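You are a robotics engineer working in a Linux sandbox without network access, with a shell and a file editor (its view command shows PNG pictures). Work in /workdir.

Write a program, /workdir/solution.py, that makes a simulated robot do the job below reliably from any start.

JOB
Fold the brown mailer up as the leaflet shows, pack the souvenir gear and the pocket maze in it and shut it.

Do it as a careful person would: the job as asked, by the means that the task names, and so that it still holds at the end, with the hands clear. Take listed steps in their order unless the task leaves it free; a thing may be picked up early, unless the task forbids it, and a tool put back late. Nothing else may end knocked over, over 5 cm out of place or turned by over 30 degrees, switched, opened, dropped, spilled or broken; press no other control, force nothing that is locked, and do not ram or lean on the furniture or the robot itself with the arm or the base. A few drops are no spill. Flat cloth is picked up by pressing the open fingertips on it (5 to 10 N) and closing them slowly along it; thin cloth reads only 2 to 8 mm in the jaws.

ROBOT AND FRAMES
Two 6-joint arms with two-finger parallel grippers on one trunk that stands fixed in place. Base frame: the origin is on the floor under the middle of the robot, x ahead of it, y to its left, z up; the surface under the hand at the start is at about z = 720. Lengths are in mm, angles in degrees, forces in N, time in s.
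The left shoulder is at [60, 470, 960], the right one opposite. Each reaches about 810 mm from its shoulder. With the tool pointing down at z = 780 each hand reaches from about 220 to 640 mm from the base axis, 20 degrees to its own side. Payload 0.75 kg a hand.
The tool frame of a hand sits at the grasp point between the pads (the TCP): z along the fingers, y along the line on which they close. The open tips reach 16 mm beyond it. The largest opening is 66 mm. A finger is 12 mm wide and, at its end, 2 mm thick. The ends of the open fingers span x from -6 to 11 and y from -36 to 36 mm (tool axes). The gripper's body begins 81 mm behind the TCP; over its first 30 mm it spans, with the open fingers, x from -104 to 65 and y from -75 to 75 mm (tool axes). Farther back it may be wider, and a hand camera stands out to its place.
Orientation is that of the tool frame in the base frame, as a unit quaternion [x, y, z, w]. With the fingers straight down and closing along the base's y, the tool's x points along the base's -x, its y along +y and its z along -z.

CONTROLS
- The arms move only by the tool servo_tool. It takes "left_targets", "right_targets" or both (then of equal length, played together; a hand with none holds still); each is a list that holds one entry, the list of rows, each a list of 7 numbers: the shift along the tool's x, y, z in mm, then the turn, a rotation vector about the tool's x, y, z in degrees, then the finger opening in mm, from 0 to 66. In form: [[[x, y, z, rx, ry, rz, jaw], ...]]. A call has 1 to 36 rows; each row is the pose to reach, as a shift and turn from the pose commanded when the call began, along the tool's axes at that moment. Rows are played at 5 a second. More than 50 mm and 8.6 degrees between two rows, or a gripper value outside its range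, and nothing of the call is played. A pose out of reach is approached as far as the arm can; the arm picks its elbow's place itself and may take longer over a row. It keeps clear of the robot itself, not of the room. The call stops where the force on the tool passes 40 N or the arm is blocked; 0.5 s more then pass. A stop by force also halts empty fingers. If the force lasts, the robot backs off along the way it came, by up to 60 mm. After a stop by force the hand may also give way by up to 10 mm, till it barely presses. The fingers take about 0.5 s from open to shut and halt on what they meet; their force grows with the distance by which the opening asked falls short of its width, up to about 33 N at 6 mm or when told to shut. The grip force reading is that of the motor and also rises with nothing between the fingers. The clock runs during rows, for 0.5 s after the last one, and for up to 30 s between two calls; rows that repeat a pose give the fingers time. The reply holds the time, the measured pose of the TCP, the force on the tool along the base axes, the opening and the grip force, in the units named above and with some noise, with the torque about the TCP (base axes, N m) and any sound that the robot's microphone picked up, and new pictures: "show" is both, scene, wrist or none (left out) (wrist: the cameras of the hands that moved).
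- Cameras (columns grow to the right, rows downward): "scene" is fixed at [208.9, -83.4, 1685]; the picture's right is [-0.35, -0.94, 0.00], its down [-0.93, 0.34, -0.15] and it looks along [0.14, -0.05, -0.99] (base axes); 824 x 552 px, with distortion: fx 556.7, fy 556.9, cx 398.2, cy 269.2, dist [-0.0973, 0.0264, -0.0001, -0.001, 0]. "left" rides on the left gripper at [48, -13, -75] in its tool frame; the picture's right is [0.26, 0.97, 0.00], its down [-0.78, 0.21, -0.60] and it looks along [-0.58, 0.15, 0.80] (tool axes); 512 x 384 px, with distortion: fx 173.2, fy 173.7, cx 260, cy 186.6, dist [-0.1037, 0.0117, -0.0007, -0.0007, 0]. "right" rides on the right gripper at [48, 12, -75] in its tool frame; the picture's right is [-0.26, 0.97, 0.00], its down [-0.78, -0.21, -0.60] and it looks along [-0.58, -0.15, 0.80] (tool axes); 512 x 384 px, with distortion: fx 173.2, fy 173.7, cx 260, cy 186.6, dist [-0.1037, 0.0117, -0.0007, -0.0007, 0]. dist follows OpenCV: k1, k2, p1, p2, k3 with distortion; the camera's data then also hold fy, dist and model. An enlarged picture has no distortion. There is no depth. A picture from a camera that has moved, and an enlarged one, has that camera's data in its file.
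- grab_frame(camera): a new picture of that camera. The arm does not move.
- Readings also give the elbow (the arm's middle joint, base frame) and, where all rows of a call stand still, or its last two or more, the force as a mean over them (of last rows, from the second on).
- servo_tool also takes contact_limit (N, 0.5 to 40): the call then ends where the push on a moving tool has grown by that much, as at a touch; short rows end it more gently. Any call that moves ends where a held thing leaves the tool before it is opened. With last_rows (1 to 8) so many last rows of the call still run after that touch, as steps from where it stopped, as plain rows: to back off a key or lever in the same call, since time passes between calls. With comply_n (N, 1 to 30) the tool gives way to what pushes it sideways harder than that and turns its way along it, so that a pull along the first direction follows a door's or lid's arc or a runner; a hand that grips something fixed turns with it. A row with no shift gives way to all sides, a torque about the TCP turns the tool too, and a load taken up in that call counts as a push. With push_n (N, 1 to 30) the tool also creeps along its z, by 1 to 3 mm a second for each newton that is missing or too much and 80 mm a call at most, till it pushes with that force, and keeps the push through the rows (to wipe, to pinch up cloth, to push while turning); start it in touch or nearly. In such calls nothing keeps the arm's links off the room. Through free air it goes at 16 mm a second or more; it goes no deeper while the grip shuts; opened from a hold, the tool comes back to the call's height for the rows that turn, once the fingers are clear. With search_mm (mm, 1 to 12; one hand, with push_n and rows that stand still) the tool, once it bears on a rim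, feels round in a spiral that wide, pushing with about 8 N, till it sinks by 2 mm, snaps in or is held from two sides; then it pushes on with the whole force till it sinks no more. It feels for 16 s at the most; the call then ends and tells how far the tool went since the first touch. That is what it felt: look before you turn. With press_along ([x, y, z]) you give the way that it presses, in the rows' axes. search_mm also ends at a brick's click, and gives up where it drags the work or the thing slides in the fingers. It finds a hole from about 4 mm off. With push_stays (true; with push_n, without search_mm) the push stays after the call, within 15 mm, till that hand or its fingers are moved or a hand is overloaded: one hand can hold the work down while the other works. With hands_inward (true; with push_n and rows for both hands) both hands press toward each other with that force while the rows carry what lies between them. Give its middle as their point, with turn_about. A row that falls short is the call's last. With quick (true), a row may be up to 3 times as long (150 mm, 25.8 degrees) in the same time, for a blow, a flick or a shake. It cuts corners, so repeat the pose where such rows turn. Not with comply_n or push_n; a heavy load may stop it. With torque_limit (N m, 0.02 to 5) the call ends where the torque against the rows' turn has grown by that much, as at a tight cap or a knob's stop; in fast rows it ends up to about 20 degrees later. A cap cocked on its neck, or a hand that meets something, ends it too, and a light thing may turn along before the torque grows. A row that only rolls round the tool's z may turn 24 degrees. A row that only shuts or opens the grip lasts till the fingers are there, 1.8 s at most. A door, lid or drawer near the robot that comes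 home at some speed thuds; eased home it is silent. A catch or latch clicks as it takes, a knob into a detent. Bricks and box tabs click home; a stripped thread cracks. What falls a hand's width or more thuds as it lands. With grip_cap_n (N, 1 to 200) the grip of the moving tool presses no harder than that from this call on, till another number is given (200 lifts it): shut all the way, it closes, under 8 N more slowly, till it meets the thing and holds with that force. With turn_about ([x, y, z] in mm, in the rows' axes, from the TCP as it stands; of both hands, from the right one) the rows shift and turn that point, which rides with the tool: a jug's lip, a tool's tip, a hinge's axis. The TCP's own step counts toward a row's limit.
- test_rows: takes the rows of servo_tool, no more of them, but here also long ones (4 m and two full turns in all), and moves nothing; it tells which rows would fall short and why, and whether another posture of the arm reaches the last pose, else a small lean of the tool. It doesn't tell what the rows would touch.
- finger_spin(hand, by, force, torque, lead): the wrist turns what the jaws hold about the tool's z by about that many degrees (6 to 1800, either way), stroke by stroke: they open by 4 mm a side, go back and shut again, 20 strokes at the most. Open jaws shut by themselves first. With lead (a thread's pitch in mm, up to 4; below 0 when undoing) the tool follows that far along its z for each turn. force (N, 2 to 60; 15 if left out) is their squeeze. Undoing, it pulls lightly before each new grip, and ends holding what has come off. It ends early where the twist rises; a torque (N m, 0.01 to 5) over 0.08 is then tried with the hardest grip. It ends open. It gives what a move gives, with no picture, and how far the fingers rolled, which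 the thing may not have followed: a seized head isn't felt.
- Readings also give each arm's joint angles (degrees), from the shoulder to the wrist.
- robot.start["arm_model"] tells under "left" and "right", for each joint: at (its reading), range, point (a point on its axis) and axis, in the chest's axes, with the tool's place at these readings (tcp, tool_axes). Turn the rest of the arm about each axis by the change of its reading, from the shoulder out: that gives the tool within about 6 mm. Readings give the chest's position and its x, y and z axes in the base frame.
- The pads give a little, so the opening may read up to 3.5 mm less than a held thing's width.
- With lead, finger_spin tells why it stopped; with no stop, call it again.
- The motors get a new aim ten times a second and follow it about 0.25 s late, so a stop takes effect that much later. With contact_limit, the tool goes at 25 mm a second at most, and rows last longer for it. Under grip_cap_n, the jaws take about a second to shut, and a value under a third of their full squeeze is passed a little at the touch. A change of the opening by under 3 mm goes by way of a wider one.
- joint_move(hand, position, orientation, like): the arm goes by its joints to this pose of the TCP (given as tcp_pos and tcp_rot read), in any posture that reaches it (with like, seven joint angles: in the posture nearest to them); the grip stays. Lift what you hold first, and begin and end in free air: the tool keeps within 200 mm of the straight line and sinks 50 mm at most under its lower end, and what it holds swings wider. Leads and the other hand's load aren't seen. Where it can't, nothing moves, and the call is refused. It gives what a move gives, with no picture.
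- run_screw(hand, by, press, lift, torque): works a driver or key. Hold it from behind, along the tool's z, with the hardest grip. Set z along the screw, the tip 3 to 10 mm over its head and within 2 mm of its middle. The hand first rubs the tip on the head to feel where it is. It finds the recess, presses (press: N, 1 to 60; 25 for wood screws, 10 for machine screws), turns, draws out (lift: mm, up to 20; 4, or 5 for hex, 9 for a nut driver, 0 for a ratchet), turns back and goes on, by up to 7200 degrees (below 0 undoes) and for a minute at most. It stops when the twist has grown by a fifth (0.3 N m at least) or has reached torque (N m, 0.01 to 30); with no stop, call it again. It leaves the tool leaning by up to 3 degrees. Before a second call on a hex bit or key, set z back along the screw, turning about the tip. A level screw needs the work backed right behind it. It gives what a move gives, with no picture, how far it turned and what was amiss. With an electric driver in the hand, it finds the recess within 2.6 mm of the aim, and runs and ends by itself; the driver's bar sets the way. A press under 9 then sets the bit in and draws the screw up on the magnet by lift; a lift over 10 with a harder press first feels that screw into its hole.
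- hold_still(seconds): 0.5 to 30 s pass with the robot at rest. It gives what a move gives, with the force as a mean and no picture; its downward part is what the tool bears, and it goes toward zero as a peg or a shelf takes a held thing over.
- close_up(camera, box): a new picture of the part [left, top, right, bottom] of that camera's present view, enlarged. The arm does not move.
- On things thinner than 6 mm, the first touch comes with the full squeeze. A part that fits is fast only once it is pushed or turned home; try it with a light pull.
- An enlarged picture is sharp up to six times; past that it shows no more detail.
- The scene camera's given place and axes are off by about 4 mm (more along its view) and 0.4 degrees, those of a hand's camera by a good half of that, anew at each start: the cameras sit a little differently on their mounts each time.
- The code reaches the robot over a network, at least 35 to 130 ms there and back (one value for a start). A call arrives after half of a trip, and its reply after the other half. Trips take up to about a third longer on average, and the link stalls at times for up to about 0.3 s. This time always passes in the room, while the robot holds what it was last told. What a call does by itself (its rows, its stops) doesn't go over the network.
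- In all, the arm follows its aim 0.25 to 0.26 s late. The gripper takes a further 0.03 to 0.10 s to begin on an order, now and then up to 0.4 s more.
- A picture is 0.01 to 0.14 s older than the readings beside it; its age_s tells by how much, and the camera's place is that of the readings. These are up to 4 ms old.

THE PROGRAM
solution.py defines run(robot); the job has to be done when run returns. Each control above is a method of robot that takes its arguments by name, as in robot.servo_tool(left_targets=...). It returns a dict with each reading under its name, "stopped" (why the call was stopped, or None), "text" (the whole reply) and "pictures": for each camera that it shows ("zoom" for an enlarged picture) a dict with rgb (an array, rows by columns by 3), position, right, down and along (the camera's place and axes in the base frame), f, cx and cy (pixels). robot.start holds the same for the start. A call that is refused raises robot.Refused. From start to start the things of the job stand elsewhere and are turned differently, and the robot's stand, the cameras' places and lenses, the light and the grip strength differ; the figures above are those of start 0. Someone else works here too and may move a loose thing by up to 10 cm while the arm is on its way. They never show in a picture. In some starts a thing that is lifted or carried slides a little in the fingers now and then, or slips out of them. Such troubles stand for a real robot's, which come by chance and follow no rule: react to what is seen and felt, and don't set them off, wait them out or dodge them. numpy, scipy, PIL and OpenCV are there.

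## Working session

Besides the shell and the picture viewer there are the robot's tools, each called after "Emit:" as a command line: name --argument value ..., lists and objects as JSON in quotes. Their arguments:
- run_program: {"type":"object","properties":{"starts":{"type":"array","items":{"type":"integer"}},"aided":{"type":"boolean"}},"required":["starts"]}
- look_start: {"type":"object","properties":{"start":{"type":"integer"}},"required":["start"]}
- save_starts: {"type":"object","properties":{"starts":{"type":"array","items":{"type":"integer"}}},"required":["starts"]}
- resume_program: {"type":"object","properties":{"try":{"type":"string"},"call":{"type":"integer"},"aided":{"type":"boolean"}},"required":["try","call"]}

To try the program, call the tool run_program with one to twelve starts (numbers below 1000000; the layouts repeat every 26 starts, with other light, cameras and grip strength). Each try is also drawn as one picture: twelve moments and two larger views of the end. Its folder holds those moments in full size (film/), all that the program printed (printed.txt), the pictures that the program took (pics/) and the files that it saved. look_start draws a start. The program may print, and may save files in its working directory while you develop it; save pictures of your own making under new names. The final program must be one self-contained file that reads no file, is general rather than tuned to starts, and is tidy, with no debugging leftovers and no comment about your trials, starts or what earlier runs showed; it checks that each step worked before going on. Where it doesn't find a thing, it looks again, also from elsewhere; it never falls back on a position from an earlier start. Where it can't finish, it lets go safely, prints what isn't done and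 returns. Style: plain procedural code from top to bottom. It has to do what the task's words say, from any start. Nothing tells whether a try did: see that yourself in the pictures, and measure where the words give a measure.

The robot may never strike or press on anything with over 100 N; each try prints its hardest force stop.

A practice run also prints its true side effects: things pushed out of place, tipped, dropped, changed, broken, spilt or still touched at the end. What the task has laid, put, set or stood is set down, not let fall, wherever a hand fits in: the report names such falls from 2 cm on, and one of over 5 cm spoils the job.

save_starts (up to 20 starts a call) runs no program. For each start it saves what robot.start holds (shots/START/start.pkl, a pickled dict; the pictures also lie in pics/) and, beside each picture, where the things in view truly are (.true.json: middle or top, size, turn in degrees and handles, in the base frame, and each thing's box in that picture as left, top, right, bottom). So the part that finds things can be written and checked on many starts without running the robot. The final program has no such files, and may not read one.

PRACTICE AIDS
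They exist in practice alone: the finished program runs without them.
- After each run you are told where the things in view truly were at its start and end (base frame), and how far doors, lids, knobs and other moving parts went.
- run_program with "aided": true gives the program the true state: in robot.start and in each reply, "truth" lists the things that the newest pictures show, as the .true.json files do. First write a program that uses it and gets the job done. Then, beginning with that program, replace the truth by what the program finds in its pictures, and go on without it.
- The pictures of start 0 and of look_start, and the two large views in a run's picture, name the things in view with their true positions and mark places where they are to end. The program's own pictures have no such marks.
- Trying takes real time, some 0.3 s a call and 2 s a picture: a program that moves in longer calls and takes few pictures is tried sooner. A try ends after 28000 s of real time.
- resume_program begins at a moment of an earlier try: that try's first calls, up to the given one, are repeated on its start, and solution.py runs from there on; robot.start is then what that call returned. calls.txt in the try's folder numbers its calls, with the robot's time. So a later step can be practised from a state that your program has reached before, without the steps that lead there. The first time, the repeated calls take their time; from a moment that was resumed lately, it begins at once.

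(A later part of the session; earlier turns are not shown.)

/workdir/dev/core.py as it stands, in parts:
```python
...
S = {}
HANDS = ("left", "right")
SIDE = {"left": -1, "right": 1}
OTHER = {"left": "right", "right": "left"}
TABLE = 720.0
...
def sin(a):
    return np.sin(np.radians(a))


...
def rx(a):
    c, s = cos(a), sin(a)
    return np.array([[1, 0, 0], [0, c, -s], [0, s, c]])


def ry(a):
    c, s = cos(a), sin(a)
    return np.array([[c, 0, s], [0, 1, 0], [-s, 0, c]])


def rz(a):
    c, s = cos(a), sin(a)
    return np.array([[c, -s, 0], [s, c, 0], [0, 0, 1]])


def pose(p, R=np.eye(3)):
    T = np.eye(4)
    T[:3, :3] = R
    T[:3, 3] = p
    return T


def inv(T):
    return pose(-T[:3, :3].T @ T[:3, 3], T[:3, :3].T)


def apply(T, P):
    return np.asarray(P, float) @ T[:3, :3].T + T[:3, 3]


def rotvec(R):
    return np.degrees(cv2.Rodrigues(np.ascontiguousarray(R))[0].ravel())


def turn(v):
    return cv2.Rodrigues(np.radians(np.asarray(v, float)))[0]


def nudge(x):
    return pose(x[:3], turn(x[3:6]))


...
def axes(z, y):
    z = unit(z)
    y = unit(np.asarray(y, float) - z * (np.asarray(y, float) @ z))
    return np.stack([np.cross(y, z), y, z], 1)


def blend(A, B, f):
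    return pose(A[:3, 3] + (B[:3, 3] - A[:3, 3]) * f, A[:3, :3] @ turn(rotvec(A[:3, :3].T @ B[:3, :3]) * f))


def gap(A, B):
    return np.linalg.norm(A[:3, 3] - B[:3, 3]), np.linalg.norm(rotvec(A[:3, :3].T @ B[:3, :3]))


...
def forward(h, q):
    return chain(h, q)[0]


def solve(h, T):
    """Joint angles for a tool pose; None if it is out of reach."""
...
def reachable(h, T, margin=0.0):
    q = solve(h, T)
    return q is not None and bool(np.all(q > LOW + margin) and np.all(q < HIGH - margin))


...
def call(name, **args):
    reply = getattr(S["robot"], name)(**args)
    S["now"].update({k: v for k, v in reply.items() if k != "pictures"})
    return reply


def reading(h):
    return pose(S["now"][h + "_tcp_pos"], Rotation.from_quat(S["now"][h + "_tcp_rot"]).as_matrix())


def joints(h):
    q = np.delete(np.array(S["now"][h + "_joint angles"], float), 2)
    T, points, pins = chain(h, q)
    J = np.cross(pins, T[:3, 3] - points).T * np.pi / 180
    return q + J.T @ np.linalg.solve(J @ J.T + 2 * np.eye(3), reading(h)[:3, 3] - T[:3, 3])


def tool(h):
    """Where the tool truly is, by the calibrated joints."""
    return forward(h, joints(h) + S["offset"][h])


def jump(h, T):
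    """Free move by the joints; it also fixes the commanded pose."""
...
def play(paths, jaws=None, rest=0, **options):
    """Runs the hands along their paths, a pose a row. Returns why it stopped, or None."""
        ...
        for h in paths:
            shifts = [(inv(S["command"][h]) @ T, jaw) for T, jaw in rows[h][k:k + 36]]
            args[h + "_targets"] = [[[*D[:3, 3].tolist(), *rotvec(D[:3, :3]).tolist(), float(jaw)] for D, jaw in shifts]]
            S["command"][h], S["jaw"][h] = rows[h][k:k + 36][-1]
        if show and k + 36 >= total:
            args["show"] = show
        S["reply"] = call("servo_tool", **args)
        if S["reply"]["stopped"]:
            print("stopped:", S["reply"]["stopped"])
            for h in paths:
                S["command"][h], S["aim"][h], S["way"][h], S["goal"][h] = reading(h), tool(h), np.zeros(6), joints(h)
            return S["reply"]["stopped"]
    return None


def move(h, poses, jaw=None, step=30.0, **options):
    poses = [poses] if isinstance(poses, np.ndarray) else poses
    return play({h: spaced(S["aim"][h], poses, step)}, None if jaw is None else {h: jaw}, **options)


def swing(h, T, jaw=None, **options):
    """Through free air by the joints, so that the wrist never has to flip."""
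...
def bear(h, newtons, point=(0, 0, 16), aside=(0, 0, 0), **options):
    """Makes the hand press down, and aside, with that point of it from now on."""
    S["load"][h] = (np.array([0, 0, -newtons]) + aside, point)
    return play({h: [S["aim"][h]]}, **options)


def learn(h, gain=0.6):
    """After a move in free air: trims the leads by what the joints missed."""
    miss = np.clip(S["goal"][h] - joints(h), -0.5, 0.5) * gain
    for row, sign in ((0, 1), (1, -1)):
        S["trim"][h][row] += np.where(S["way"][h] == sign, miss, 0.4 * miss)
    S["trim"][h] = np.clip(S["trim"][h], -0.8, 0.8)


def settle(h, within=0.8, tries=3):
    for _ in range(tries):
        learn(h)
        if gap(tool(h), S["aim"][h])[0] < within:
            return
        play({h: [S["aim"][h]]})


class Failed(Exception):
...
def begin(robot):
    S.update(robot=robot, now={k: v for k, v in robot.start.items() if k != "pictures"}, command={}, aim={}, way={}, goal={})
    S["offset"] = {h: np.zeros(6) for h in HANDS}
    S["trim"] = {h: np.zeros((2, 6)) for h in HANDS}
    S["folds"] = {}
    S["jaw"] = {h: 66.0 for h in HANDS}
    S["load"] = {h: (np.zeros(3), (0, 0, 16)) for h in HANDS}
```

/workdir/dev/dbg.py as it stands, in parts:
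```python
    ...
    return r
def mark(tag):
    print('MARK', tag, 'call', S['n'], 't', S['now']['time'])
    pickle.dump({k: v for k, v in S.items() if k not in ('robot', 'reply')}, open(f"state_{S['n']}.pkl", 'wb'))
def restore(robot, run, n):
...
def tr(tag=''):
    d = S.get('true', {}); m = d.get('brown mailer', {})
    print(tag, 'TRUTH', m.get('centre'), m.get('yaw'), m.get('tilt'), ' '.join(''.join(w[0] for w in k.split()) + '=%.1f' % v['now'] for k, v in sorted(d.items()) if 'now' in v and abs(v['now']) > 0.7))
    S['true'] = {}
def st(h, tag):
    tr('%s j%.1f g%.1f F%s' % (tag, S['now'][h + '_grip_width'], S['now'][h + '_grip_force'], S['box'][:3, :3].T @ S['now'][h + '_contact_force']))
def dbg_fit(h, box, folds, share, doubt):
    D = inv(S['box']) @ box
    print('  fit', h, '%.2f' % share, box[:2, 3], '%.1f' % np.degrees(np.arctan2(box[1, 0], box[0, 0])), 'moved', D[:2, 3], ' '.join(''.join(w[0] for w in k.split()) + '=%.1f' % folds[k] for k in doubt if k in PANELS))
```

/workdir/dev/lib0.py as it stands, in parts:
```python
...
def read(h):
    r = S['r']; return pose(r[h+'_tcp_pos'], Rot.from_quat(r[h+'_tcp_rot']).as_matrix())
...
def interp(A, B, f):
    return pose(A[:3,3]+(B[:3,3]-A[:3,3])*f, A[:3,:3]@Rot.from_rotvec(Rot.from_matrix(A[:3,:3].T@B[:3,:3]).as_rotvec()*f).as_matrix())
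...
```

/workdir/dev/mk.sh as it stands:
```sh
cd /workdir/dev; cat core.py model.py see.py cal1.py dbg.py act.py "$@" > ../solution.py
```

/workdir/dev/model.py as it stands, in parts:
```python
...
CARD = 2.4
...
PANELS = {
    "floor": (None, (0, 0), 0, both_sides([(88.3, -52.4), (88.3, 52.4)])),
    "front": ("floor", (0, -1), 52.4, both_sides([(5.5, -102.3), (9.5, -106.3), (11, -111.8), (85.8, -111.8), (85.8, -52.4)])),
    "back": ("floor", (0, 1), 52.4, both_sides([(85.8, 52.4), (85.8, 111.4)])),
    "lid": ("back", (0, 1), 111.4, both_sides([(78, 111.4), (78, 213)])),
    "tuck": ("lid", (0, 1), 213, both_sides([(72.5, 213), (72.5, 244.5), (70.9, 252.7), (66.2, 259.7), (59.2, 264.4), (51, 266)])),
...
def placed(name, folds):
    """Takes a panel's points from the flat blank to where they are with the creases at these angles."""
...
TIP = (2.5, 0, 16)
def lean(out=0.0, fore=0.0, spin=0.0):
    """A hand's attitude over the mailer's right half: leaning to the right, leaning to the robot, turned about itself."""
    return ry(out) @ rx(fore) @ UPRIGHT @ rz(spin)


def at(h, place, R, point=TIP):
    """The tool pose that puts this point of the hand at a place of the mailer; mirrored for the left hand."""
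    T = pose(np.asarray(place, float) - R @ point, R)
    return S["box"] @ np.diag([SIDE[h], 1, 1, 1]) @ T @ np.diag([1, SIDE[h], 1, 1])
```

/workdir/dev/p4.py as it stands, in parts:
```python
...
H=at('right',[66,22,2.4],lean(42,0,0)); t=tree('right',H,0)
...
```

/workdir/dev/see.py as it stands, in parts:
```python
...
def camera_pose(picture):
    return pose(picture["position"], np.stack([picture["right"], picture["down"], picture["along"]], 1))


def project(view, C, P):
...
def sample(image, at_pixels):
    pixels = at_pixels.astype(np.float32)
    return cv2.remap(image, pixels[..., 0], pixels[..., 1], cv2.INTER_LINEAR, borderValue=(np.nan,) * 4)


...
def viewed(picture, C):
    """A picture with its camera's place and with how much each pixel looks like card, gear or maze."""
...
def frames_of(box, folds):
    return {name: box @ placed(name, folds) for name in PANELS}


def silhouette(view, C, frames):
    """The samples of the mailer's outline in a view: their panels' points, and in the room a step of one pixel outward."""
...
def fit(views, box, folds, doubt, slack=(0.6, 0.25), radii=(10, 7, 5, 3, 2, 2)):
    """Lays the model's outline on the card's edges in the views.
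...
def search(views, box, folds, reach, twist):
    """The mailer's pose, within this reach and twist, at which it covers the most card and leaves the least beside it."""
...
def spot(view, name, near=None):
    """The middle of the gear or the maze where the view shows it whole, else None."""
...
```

```bash
cd /workdir/dev; mkdir -p old; mv e?.py e1?.py t?.py p[1-5].py cal0.py lib0.py vis0.py old/; cp act.py act2.py cal1.py old/; cat > cal.py <<'EOF'


# ---------------------------------------------------------------- calibrating the arms on the flat blank

DOWN = axes([0, 0, -1], [0, 1, 0])
SIGHTS = ((40, 130, 840, 10, 0, 0), (70, 60, 810, 35, 0, -70), (110, 40, 830, 5, -20, -80),
          (60, 20, 800, 45, -10, 10), (30, 90, 810, 40, 10, 80), (90, 110, 830, 10, -15, 70))


def rough_view(camera):
    picture = call("grab_frame", camera=camera)["pictures"][camera]
    return viewed(picture, camera_pose(picture))


def find_blank(cameras):
    S["box"] = search([rough_view(camera) for camera in cameras], pose([340, 60, TABLE], rz(-90)), {}, 204, 72)


def straightened(view):
    """The camera's place, turned by some degrees so that the blank's outline lies on the card's edge."""
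    _, rim, steps = silhouette(view, view["C"], frames_of(S["box"], {}))
    tries = [view["C"] @ nudge([0, 0, 0, a, b, c]) for a in range(-7, 8) for b in range(-7, 8) for c in range(-4, 5, 2)]
    both = np.stack([rim - 3 * steps, rim + 3 * steps])
    return max(tries, key=lambda C: np.nansum(-np.diff(sample(view["card"], project(view, C, both)), axis=0))) if len(rim) else view["C"]


def sight_blank(h):
    """For several postures: the joints, the camera's mount, the camera's place over the blank, and how sure that is."""
    side, sights = SIDE[h], []
    for x, y, z, tilt, pitch, spin in SIGHTS:
        T = pose([S["box"][0, 3] + x, S["box"][1, 3] - side * y, z], rx(side * tilt) @ ry(pitch) @ DOWN @ rz(side * spin))
        for _ in range(40):
            if solve(h, T) is None or solve(h, T)[2] < 45:
                T[1, 3] -= side * 10
        swing(h, T, jaw=66, rest=1)
        learn(h, 0.4)
        view = rough_view(h)
        mount, view["C"] = inv(reading(h)) @ view["C"], straightened(view)
        _, _, (C,), share, H = fit([view], S["box"], {}, {"place": 1e-3, "turn": 1e-3}, (15, 5), (8, 6, 4, 3, 2, 2))
        print(round(share, 2), end=" ")  #D
        if share > 0.7:
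            spread = np.linalg.inv(H[3:, 3:]) + np.diag([0.15] * 3 + [0.04] * 3) ** 2
            sights.append((joints(h), mount, inv(S["box"]) @ C, np.linalg.cholesky(np.linalg.inv(spread)).T))
    swing(h, pose([300, -330 * side, 900], DOWN))
    return sights


def calibrate():
    """Finds the joints' offsets, the cameras' mounts and the blank's pose that agree with all sights."""
    sights = {h: sight_blank(h) for h in HANDS}
    if min(len(sights[h]) for h in HANDS) < 4:
        return False
    sigma = np.r_[[0.7, 0.3, 0.3, 3, 1.5, 2.5, 2, 2, 2, 0.25, 0.25, 0.25] * 2, 20, 20, 5]

    def parts(x):
        offsets = {h: x[12 * i:12 * i + 6] for i, h in enumerate(HANDS)}
        mounts = {h: sights[h][0][1] @ nudge(x[12 * i + 6:12 * i + 12]) for i, h in enumerate(HANDS)}
        return offsets, mounts, S["box"] @ pose([x[24], x[25], 0], rz(x[26]))

    def misses(x):
        offsets, mounts, box = parts(x)
        rows = [x / sigma]
        for h in HANDS:
            for q, _, C, weight in sights[h]:
                D = inv(box @ C) @ forward(h, q + offsets[h]) @ mounts[h]
                rows.append(weight @ np.r_[D[:3, 3], rotvec(D[:3, :3])])
        return np.concatenate(rows)

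    best = least_squares(misses, np.zeros(27), method="lm")
    print("calib", np.sqrt(np.mean(best.fun[27:] ** 2)), best.x, parts(best.x)[2][:2, 3])  #D
    if np.sqrt(np.mean(best.fun[27:] ** 2)) > 3.5:
        return False
    S["offset"], S["mount"], S["box"] = parts(best.x)
    S["aim"] = {h: tool(h) for h in HANDS}
    return True


def get_bearings():
    for cameras in (["scene"], ["scene"], ["scene", *HANDS]):
        for h in HANDS:
            jump(h, pose([300, -380 * SIDE[h], 950], DOWN))
        find_blank(cameras)
        if calibrate():
            return
    raise Failed("the flat mailer was not found")


def snapshot(h):
    return viewed(call("grab_frame", camera=h)["pictures"][h], tool(h) @ S["mount"][h])


def observe(h, doubts=(), options=({},)):
    """Updates the mailer's pose and the doubted creases from the hand's camera, trying each option for the creases."""
    views, doubt = [snapshot(h)], {"place": 8, "turn": 3, **dict(doubts)}
    guesses = [{**S["folds"], **option} for option in options]
    fits = [fit(views, S["box"], folds, doubt) for folds in guesses]
    if max(f[3] for f in fits) < 0.7:
        fits += [fit(views, search(views, S["box"], folds, 120, 34), folds, doubt) for folds in guesses]
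    box, folds, _, share, _ = max(fits, key=lambda f: f[3])
    dbg_fit(h, box, folds, [f[3] for f in fits], doubt)  #D
    if share > 0.55:
        S["box"], S["folds"] = box, folds
    return share > 0.55
EOF
cat > act.py <<'EOF'


# ---------------------------------------------------------------- basic acts

def lifted(T, up=0.0, back=0.0):
    return pose([0, 0, up]) @ T @ pose([0, 0, -back])


def sided(h, point):
    return np.array(point) * [1, SIDE[h], 1]


def width(h):
    return S["now"][h + "_grip_width"]


def rest(h):
    """Takes a hand to its own side, high above the table."""
    T = pose([320, -300 * SIDE[h], 920], rx(15 * SIDE[h]) @ DOWN)
    swing(h, T)
    jump(h, T)


def survey(h, doubts=(), options=({},)):
    """Looks at the whole mailer from the hand's side, and from elsewhere if it is not made out."""
    for place, R in (((150, -20, 150), lean(20, 0, -90)), ((190, -70, 190), lean(25, 0, -75)), ((200, 0, 110), lean(30, 0, -90))):
        T = at(h, place, R)
        if reachable(h, T, 5):
            swing(h, T, jaw=66, rest=1)
            if observe(h, doubts, options):
                tr("survey")  #D
                return
    raise Failed("the mailer was not made out")


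def hover(h, over, jaw, doubts=()):
    """Takes the hand to a pose over the mailer and looks from there, till the mailer is where it was expected."""
    for _ in range(4):
        T = over()
        swing(h, T, jaw=jaw, rest=1)
        learn(h)
        if not observe(h, doubts):
            move(h, lifted(T, 60))
            survey(h, doubts)
        elif gap(T, over())[0] < 15:
            return
    raise Failed("the mailer was not made out")


def press(h, T, newtons):
    """Sets the shut fingertips on the card and leans on it."""
    swing(h, lifted(T, 25, 50), jaw=0)
    move(h, lifted(T, 9))
    learn(h)
    move(h, T, step=3)
    bear(h, newtons, TIP)


def unpress(h):
    bear(h, 0)
    move(h, [lifted(S["aim"][h], 10), lifted(S["aim"][h], 25, 50)], step=15)


def glide(goal):
    """The mailer's poses on its way to this one."""
    distance, angle = gap(S["box"], goal)
    n = int(np.ceil(max(distance / 8, angle / 3, 2)))
    return [blend(S["box"], goal, i / n) for i in range(n + 1)]


def drag(goal, places, least_lean):
    """Slides the mailer to this pose under a fingertip of each hand, set on the best of these places."""
    paths = {}
    for h in HANDS:
        choices = []
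        for u, v in places:
            tips = [apply(box, [u * SIDE[h], v, CARD]) for box in glide(goal)]
            for out in range(least_lean, 50, 5):
                R = rx(out * SIDE[h]) @ DOWN
                path = [pose(tip - R @ TIP, R) for tip in tips]
                if all(reachable(h, lifted(T, up), 14) for T in path for up in (0, 60)):
                    under = [tips[0][:2] - [0, SIDE[h] * out * k] for k in (0, 0.5, 1, 1.5, 2, 2.5)]
                    room = min(np.linalg.norm(item - p) for item in S["items"].values() for p in under)
                    choices.append((3 * min(room, 55) - out - len(choices), path))
                    break
        if not choices:
            raise Failed(f"the mailer is out of the {h} hand's reach")
        paths[h] = max(choices, key=lambda choice: choice[0])[1]
    for h in HANDS:
        press(h, paths[h][0], 10)
    play({h: paths[h][1:] for h in HANDS})
    for h in HANDS:
        bear(h, 0)
    for h in HANDS:
        unpress(h)
    S["box"] = goal


def pry(h, pivot, way, span, roll):
    """Lifts a flat flap: one fingertip holds the card down beside the crease, the other grips the flap's edge, and the hand rolls."""
    upright = lean(0, 0, 90 * way[1])
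    side = np.sign(upright[:2, 1] @ way)
    wide = min(66.0, span + 5)
    level = -np.degrees(CARD / wide) - 0.2
    tip = sided(h, (2.5, -side * wide / 2, 16))

    def rolled(angle, jaw, height=CARD):
        return at(h, [*pivot, height], turn([way[1] * angle, -way[0] * angle, 0]) @ upright, (2.5, -side * jaw / 2, 16))

    swing(h, rolled(level, wide, 100), jaw=wide)
    hover(h, lambda: rolled(level, wide, 45), wide)
    move(h, rolled(level, wide, 9), step=12)
    settle(h)
    move(h, rolled(level, wide), step=3)
    bear(h, 22, tip)
    move(h, rolled(level, span), jaw=span - 15, grip_cap_n=7, rest=3)
    st(h, "shut")  #D
    bear(h, 24, tip, -3 * S["box"][:3, :2] @ [way[0] * SIDE[h], way[1]])
    move(h, rolled(level + 0.7, span), grip_cap_n=13, rest=1)
    play({h: [rolled(a, span - 2) for a in np.r_[np.arange(level + 1.3, 1, 0.6), np.arange(1.5, roll + 0.1, 1.5)]]})
    st(h, "rolled")  #D
    play({h: [rolled(a, span - 2) for a in np.linspace(roll - 3, 0.45 * roll, 6)]})
    S["load"][h] = (np.array([0, 0, -8.0]), tip)
    move(h, rolled(0.45 * roll, wide), jaw=wide, grip_cap_n=200, rest=1)
    bear(h, 0)
    move(h, [lifted(S["aim"][h], 0, 15), lifted(S["aim"][h], 70, 15)], step=12)


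# ---------------------------------------------------------------- the gear and the maze

ITEMS = ("souvenir gear", "pocket maze")
PARKING = (np.array([505.0, -62]), np.array([490.0, -128]))


def find_item(name):
    """Looks with the scene camera, then with the right hand's from several places."""
    for place in (None, (270, -130, 880), (420, -130, 870), (300, -260, 880), (360, -30, 900)):
        if place is not None:
            swing("right", pose(place, DOWN), jaw=66, rest=1)
        middle = spot(rough_view("scene") if place is None else snapshot("right"), name, S["items"].get(name))
        if middle is not None:
            S["items"][name] = middle
            print("found", name, middle, place)  #D
            return
    raise Failed(f"the {name} was not found")


def gripping(h, place, pitch):
    """The pose that grips a thing lying at this place, the hand leaning toward its shoulder."""
    R = rz(np.degrees(np.arctan2(place[1] + 470 * SIDE[h], place[0] - 60))) @ ry(-pitch) @ DOWN
    return pose([*place, TABLE + 8 + 4 * sin(pitch)] - R @ TIP, R)


def easiest(places, hands):
    """The hand, and its least lean, that reaches all these places."""
    for pitch in range(0, 49, 3):
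        for h in hands:
            if all(reachable(h, lifted(gripping(h, place, pitch), up), 13) for place in places for up in (0, 30)):
                return h, pitch
    raise Failed("a thing lies out of reach")


def holds(h):
    return 45 < width(h) < 61


def pick(name, goals=(), hands=("right", "left")):
    """Takes the gear or the maze just off the table, so that it can be set down at the goals. Returns the hand and its lean."""
    for _ in range(6):
        place = S["items"][name]
        h, pitch = easiest([place, *goals], hands)
        swing(h, lifted(gripping(h, place, pitch), 15, 70), jaw=66, rest=1)
        learn(h)
        middle = spot(snapshot(h), name, place)
        print("pick", name, h, pitch, place, middle, S.get("true", {}).get(name, {}).get("centre"))  #D
        if middle is None:
            rest(h)
            find_item(name)
            continue
        S["items"][name] = middle
        if np.linalg.norm(middle - place) > 12 or easiest([middle, *goals], hands)[1] > pitch + 3:
            continue
        T = gripping(h, middle, pitch)
        move(h, lifted(T, 12, 10), step=15)
        settle(h)
        if not move(h, T, step=6, contact_limit=18):
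            move(h, T, jaw=0, rest=2, grip_cap_n=200)
            st(h, "gripped")  #D
            if holds(h) and not move(h, lifted(T, 22), step=8) and holds(h):
                return h, pitch
        move(h, S["aim"][h], jaw=66, rest=1)
        move(h, lifted(T, 15, 70))
    raise Failed(f"the {name} could not be gripped")


def room_beside(place, boxes):
    """How far a place lies from the flat blank at any of these poses."""
    return min(-cv2.pointPolygonTest(np.float32(panel[3]), apply(inv(box), [*place, TABLE])[:2].tolist(), True)
               for box in boxes for panel in PANELS.values())


def parked(name):
    return min(np.linalg.norm(S["items"][name] - place) for place in PARKING) < 12


def park(boxes):
    """Sets the gear and the maze down behind the right side, at places that the blank at these poses leaves free."""
    for _ in range(6):
        moves = [(np.linalg.norm(S["items"][name] - place), name, place) for name, other in (ITEMS, ITEMS[::-1]) for place in PARKING
                 if not parked(name) and np.linalg.norm(S["items"][other] - place) > 60 and room_beside(place, boxes) > 32]
        if not moves:
            return
        _, name, place = min(moves, key=lambda m: m[0])
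        h, pitch = pick(name, [place])
        T = gripping(h, place, pitch)
        if not move(h, lifted(T, 22), step=20) and holds(h):
            move(h, lifted(T, -1), step=6)
            S["items"][name] = place
        move(h, S["aim"][h], jaw=66, rest=1)
        move(h, [lifted(S["aim"][h], 12, 10), lifted(S["aim"][h], 15, 70)], rest=1)
        middle = spot(snapshot(h), name, place)
        print("parked", name, middle)  #D
        if h == "left" or middle is None:
            rest(h)
        if middle is None:
            find_item(name)
        else:
            S["items"][name] = middle
EOF
cat > fold.py <<'EOF'


# ---------------------------------------------------------------- folding

FLAT_PLACE = pose([297, 110, TABLE], rz(-90))
WORK_PLACE = pose([347, 30, TABLE], rz(-90))


def fold(name):
    return S["folds"].get(name, 0.0)


def on(name, angle, point):
    """Where a point of a panel on the mailer's right half lies with its crease at this angle."""
    return apply(placed(name, {name: angle}), point)


def repeat(act, done, what, tries=3):
    for _ in range(tries):
        if done():
            return
        act()
    if not done():
        raise Failed(what)


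def near(goal):
    distance, angle = gap(S["box"], goal)
    return distance < 12 and angle < 4


def lay_out():
    park(glide(FLAT_PLACE))
    riding = {name: apply(inv(S["box"]), [*place, TABLE]) for name, place in S["items"].items() if room_beside(place, [S["box"]]) < 0}
    drag(FLAT_PLACE, ((125, 30), (125, -25), (185, 20), (185, -20), (55, 160)), 0)
    S["items"].update({name: apply(FLAT_PLACE, place)[:2] for name, place in riding.items()})
    rest("right")
    survey("left")
    rest("left")


def pry_wing():
    pry("left", (69, 173), (1, 0), 58, 34)
    survey("left", {"left wing": 10}, [{"left wing": 14}])


def lift_back():
    """Forks under the raised wing and swings the back wall up, with the lid on it."""
    def fork(angle, u, r, tilt, under):
        return at("left", on("back", angle, [u, 52.4 + r, -under]), rx(angle / 2) @ lean(tilt), (2.5, -33, 16))

    swing("left", lifted(fork(0, 150, 118, 57, -5), 90), jaw=66)
    hover("left", lambda: fork(0, 150, 118, 57, -30), 66)
    press("right", at("right", [68, -34, CARD], lean(45, 5)), 24)
    move("left", fork(0, 145, 118, 57, -15))
    settle("left")
    move("left", [fork(0, 136, 118, 57, -3.5), fork(0, 100, 118, 57, -3.5), fork(6, 92, 115, 60, -2), fork(12, 82, 112, 62, 1),
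                  fork(20, 72, 110, 66, 1)], step=6)
    move("left", [fork(a, 72, 110, np.interp(a, [20, 45], [66, 83]), 0) for a in np.r_[24:109:4, 104:55:-6]])
    move("left", lifted(S["aim"]["left"], 0, 100))
    unpress("right")
    rest("right")
    survey("left", {"back": 12, "left wing": 3}, [{"back": 50}, {"back": 0}])


def centre():
    drag(WORK_PLACE, ((130, -10),), 30)
    rest("right")
    survey("left", {"back": 5})


def pry_side(h):
    rest(OTHER[h])
    pry(h, (149, 0), (1, 0), 61.6, 35)
    survey(h, {f"{h} inner": 10}, [{f"{h} inner": 13}])


def pry_front():
    rest("right")
    pry("left", (50, -49.5), (0, -1), 62, 34)
    survey("left", {"front": 10}, [{"front": 13}])


def hold(h):
    press(h, at(h, [138, -5, CARD], lean(42)), 22)


def raise_front():
    """Leads the front wall's edge round with a pad, far enough for it to spring back to upright."""
    def pad(angle, inset=0.0):
        deep = np.interp(angle, [80, 100], [0, 9])
        R = rx(np.interp(angle, [70, 130], [8, 0])) @ lean(0, 0, -90)
        return at("left", on("front", angle, [50, -111.8 + deep + inset, 0]), R, (2.5, 33, 7 + deep))

    def beside():
        return pose(S["box"][:3, 1] * -7) @ pad(fold("front"))

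    press("right", at("right", [66, 25, CARD], lean(42)), 24)
    swing("left", lifted(beside(), 60), jaw=66)
    hover("left", lambda: lifted(beside(), 25), 66, {"front": 3})
    first = fold("front")
    move("left", beside(), step=15)
    settle("left")
    move("left", pad(first, 1), step=3)
    play({"left": [pad(a, np.interp(a, [first, first + 10, 60, 80], [1, 2.5, 2.5, 0]) * (first < 50)) for a in np.arange(first + 2, 84, 3)]
          + [pad(a) for a in range(86, 151, 4)]})
    st("left", "top")  #D
    call("hold_still", seconds=6)
    play({"left": [pad(a) for a in range(146, 75, -5)]})
    move("left", lifted(S["aim"]["left"], 50))
    unpress("right")
    rest("right")
    survey("left", {"front": 12, "back": 3}, [{"front": 83}, {"front": 14}])


def raise_back():
    """Pushes the lid over toward the front wall, far enough for the back wall to spring back to upright."""
    def rod(angle, off=3):
        return at("left", on("back", angle, [62, 165, -off]), rz(np.interp(angle, [100, 148], [20, 0])) @ lean(55, 0, 45))

    first = fold("back")
    hold("right")
    swing("left", lifted(rod(first, 20), 30, 130), jaw=0)
    move("left", [lifted(rod(first, 20), 0, 90), rod(first, 20)], step=20)
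    play({"left": [rod(a) for a in np.r_[first:148:4, 149]]})
    st("left", "top")  #D
    call("hold_still", seconds=6)
    play({"left": [rod(a) for a in range(145, 70, -5)]})
    move("left", lifted(S["aim"]["left"], 0, 120))
    unpress("right")
    rest("right")
    survey("left", {"front": 3, "back": 12, "lid": 4}, [{"back": 80, "lid": 3}, {"back": first}])


def fold_ear(h, end):
    """Leads an ear round with the fingertips, low down so that its wall stays up."""
    name, sign = f"{h} {end} ear", 1 if end == "back" else -1

    def tip(angle, off=0.0):
        F = placed(f"right {end} ear", {end: fold(end), f"right {end} ear": angle})
        place = apply(F, [125, sign * 66, -off - 2 - 4 * abs(F[1, 2])])
        if end == "front":
            return at(h, place, rz(np.interp(angle, [90, 140], [0, 8])) @ lean(45, 0, np.interp(angle, [90, 120], [0, 30])))
        return at(h, place, rz(np.interp(angle, [0, 60], [-5, -16])) @ lean(45, 0, np.interp(angle, [60, 110], [-35, 0])))

    first = fold(name)
    swing(h, lifted(tip(first, 14), 0, 90), jaw=0)
    move(h, tip(first, 14), step=15)
    learn(h)
    play({h: [tip(a) for a in np.arange(first - 8, 143, 4.5)]})
    st(h, "top")  #D
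    call("hold_still", seconds=5)
    play({h: [tip(a) for a in range(136, 74, -7)]})
    move(h, lifted(S["aim"][h], 10, 70))
    S["folds"][name] = 82


def fold_ears(h):
    survey(h, {"front": 3, "back": 3})
    hold(OTHER[h])
    for end in ("front", "back"):
        fold_ear(h, end)
    unpress(OTHER[h])
    survey(h, {"front": 4, "back": 4})
EOF
cat > main.py <<'EOF'


def run(robot):
    begin(robot)
    try:
        get_bearings()
        for name in ITEMS:
            find_item(name)
        repeat(lay_out, lambda: near(FLAT_PLACE), "the blank could not be laid out")
        park([S["box"]])
        rest("right")
        mark("laid out")  #D
        repeat(pry_wing, lambda: fold("left wing") > 8, "the wing could not be lifted")
        repeat(lift_back, lambda: fold("back") > 30, "the back wall could not be lifted")
        repeat(centre, lambda: near(WORK_PLACE), "the mailer could not be moved")
        mark("centred")  #D
        for h in HANDS[::-1]:
            repeat(lambda: pry_side(h), lambda: fold(f"{h} inner") > 7, f"the {h} side could not be lifted")
        repeat(pry_front, lambda: fold("front") > 8, "the front wall could not be lifted")
        mark("pried")  #D
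        repeat(raise_front, lambda: fold("front") > 72, "the front wall does not stand")
        repeat(raise_back, lambda: fold("back") > 70, "the back wall does not stand")
        mark("walls")  #D
        for h in HANDS:
            fold_ears(h)
        for h in HANDS:
            rest(h)
        mark("ears")  #D
    except Failed as failure:
        print("Not done:", failure)
EOF
python3 - <<'EOF'
s=open('core.py').read()
s=s.replace('''    S["folds"] = {}
''','''    S["folds"], S["items"] = {}, {}
''').replace('''            print("stopped:", S["reply"]["stopped"])
''','''            print("stopped:", S["reply"]["stopped"])  #D
''')
open('core.py','w').write(s)
s=open('dbg.py').read()
s=s.replace("'%.2f' % share","' '.join('%.2f' % x for x in share)").replace("if 'now' in v and abs(v['now']) > 0.7","if 'now' in v and abs(v['now']) > 2")
s=s.replace("def mark(tag):\n","def mark(tag):\n    tr()\n")
open('dbg.py','w').write(s)
EOF
echo 'cd /workdir/dev; cat core.py model.py see.py cal.py dbg.py act.py fold.py "$@" > ../solution.py' > mk.sh; sh mk.sh main.py; python3 -c "import ast;ast.parse(open('/workdir/solution.py').read())"
```

```text
(no output)
```

Emit:
run_program --starts '[23]' --aided true

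```text
start 23: the program ran to its end; ended at 121 s after 68 calls; force stops 0; side effects: none; picture: runs/039_start23/film.png
truly, at the start (base frame, mm): brown mailer middle [297.0, -27.0, 721.0], turned -95.0 degrees; souvenir gear middle [378.0, -250.0, 728.0], turned -75.0 degrees; brown mailer inside top [301.0, -27.0, 723.0], turned -95.0 degrees; pocket maze middle [591.0, -198.0, 728.0], turned 14.0 degrees; brown mailer left outer wall middle [308.0, 91.0, 721.0], turned to -0.0 degrees (shut 90.0, open 0.0); brown mailer left back ear middle [387.0, 73.0, 721.0], turned to 0.0 degrees (shut 90.0, open 0.0); brown mailer left wall top middle [311.0, 123.0, 721.0], turned to 0.0 degrees (shut 90.0, open 0.0); brown mailer left inner wall middle [314.0, 156.0, 721.0], turned to 0.0 degrees (shut 90.0, open 0.0); brown mailer back wall middle [379.0, -34.0, 721.0], turned to -0.0 degrees (shut 90.0, open 0.0); brown mailer left front ear middle [227.0, 88.0, 721.0], turned to -0.0 degrees (shut 90.0, open 0.0); brown mailer left lid wing middle [468.0, 56.0, 721.0], turned to 0.0 degrees (shut 90.0, open 0.0); brown mailer front wall middle [216.0, -19.0, 721.0], turned to 0.0 degrees (shut 90.0, open 0.0); brown mailer lid middle [459.0, -42.0, 721.0], turned to -0.0 degrees (shut 90.0, open 0.0); brown mailer right lid wing middle [450.0, -140.0, 721.0], turned to 0.0 degrees (shut 90.0, open 0.0); brown mailer right back ear middle [367.0, -142.0, 721.0], turned to 0.0 degrees (shut 90.0, open 0.0); brown mailer right inner wall middle [280.0, -209.0, 721.0], turned to 0.0 degrees (shut 90.0, open 0.0)
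truly, at the end (base frame, mm): brown mailer middle [301.0, 106.0, 721.0], turned -91.0 degrees; souvenir gear middle [378.0, -250.0, 728.0], turned -75.0 degrees; brown mailer inside top [305.0, 106.0, 723.0], turned -91.0 degrees; pocket maze middle [491.0, -128.0, 728.0], turned 25.0 degrees; brown mailer right lid wing middle [463.0, 5.0, 722.0], turned to 0.0 degrees (shut 90.0, open 0.0); brown mailer right back ear middle [380.0, -3.0, 722.0], turned to 0.1 degrees (shut 90.0, open 0.0); brown mailer left inner wall middle [304.0, 289.0, 722.0], turned to -0.0 degrees (shut 90.0, open 0.0); brown mailer left wall top middle [303.0, 257.0, 722.0], turned to 0.6 degrees (shut 90.0, open 0.0); brown mailer left outer wall middle [303.0, 224.0, 721.0], turned to -0.0 degrees (shut 90.0, open 0.0); brown mailer right inner wall middle [298.0, -77.0, 722.0], turned to -0.0 degrees (shut 90.0, open 0.0); brown mailer left back ear middle [383.0, 213.0, 722.0], turned to 0.0 degrees (shut 90.0, open 0.0); brown mailer right wall top middle [299.0, -45.0, 722.0], turned to 0.8 degrees (shut 90.0, open 0.0); brown mailer left front ear middle [222.0, 215.0, 722.0], turned to 0.0 degrees (shut 90.0, open 0.0); brown mailer right outer wall middle [299.0, -12.0, 721.0], turned to -0.0 degrees (shut 90.0, open 0.0); brown mailer lid middle [464.0, 104.0, 721.0], turned to 0.0 degrees (shut 90.0, open 0.0); brown mailer left lid wing middle [465.0, 202.0, 722.0], turned to 0.1 degrees (shut 90.0, open 0.0)
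truly, parts that move: brown mailer left outer wall turns from 90 (shut) to 0 (open) degrees: -0 at the start, -0 to -0 on the way, -0 at the end; brown mailer left back ear turns from 90 (shut) to 0 (open) degrees: 0 at the start, 0 to 0 on the way, 0 at the end; brown mailer left wall top turns from 90 (shut) to 0 (open) degrees: 0 at the start, 0 to 0.6 on the way, 0.6 at the end; brown mailer left inner wall turns from 90 (shut) to 0 (open) degrees: 0 at the start, 0 to 0 on the way, -0 at the end; brown mailer back wall turns from 90 (shut) to 0 (open) degrees: -0 at the start, -0 to -0 on the way, -0 at the end; brown mailer left front ear turns from 90 (shut) to 0 (open) degrees: -0 at the start, -0 to -0 on the way, 0 at the end; brown mailer left lid wing turns from 90 (shut) to 0 (open) degrees: 0 at the start, 0 to 0.1 on the way, 0.1 at the end; brown mailer front wall turns from 90 (shut) to 0 (open) degrees: 0 at the start, 0 to 0.3 on the way, 0.3 at the end
1.0 0.92 0.99 0.96 0.89 1.0 1.0 0.91 0.99 0.95 0.91 0.95 calib 1.2423864004832825 [ 0.1  0.4 -0.2 -0.2 -0.1 -3.3  0.3  0.1 -3.8 -0.1  0.3  0.3  0.4  0.3 -0.4 -1.4  0.9  0.3  1.1 -1.9  1.1  0.   0.   0.   0.9 -4.6 -0.9] [296.4 -27.6]
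found souvenir gear [ 380.8 -243.9] None
found pocket maze [ 589.6 -200.9] (270, -130, 880)
  fit left 0.95 [301.4 107.2] -91.3 moved [2.8 4.4] 
survey TRUTH [301.0, 106.0, 721.0] -91.0 0 
pick pocket maze right 15 [ 589.6 -200.9] [ 591.5 -198.8] [591.0, -198.0, 728.0]
gripped j53.0 g21.0 F[-4.1 10.9 -4.7] TRUTH [301.0, 106.0, 721.0] -91.0 0 
parked pocket maze [ 490.8 -128.2]
Not done: a thing lies out of reach
```

```bash
cd /workdir; cut -c1-170 runs/039_start23/printed.txt | head -64
```

```text
1.0 0.92 0.99 0.96 0.89 1.0 1.0 0.91 0.99 0.95 0.91 0.95 calib 1.2423864004832825 [ 0.1  0.4 -0.2 -0.2 -0.1 -3.3  0.3  0.1 -3.8 -0.1  0.3  0.3  0.4  0.3 -0.4 -1.4  0.9  0
found souvenir gear [ 380.8 -243.9] None
found pocket maze [ 589.6 -200.9] (270, -130, 880)
  fit left 0.95 [301.4 107.2] -91.3 moved [2.8 4.4] 
survey TRUTH [301.0, 106.0, 721.0] -91.0 0 
pick pocket maze right 15 [ 589.6 -200.9] [ 591.5 -198.8] [591.0, -198.0, 728.0]
gripped j53.0 g21.0 F[-4.1 10.9 -4.7] TRUTH [301.0, 106.0, 721.0] -91.0 0 
parked pocket maze [ 490.8 -128.2]
Not done: a thing lies out of reach
```

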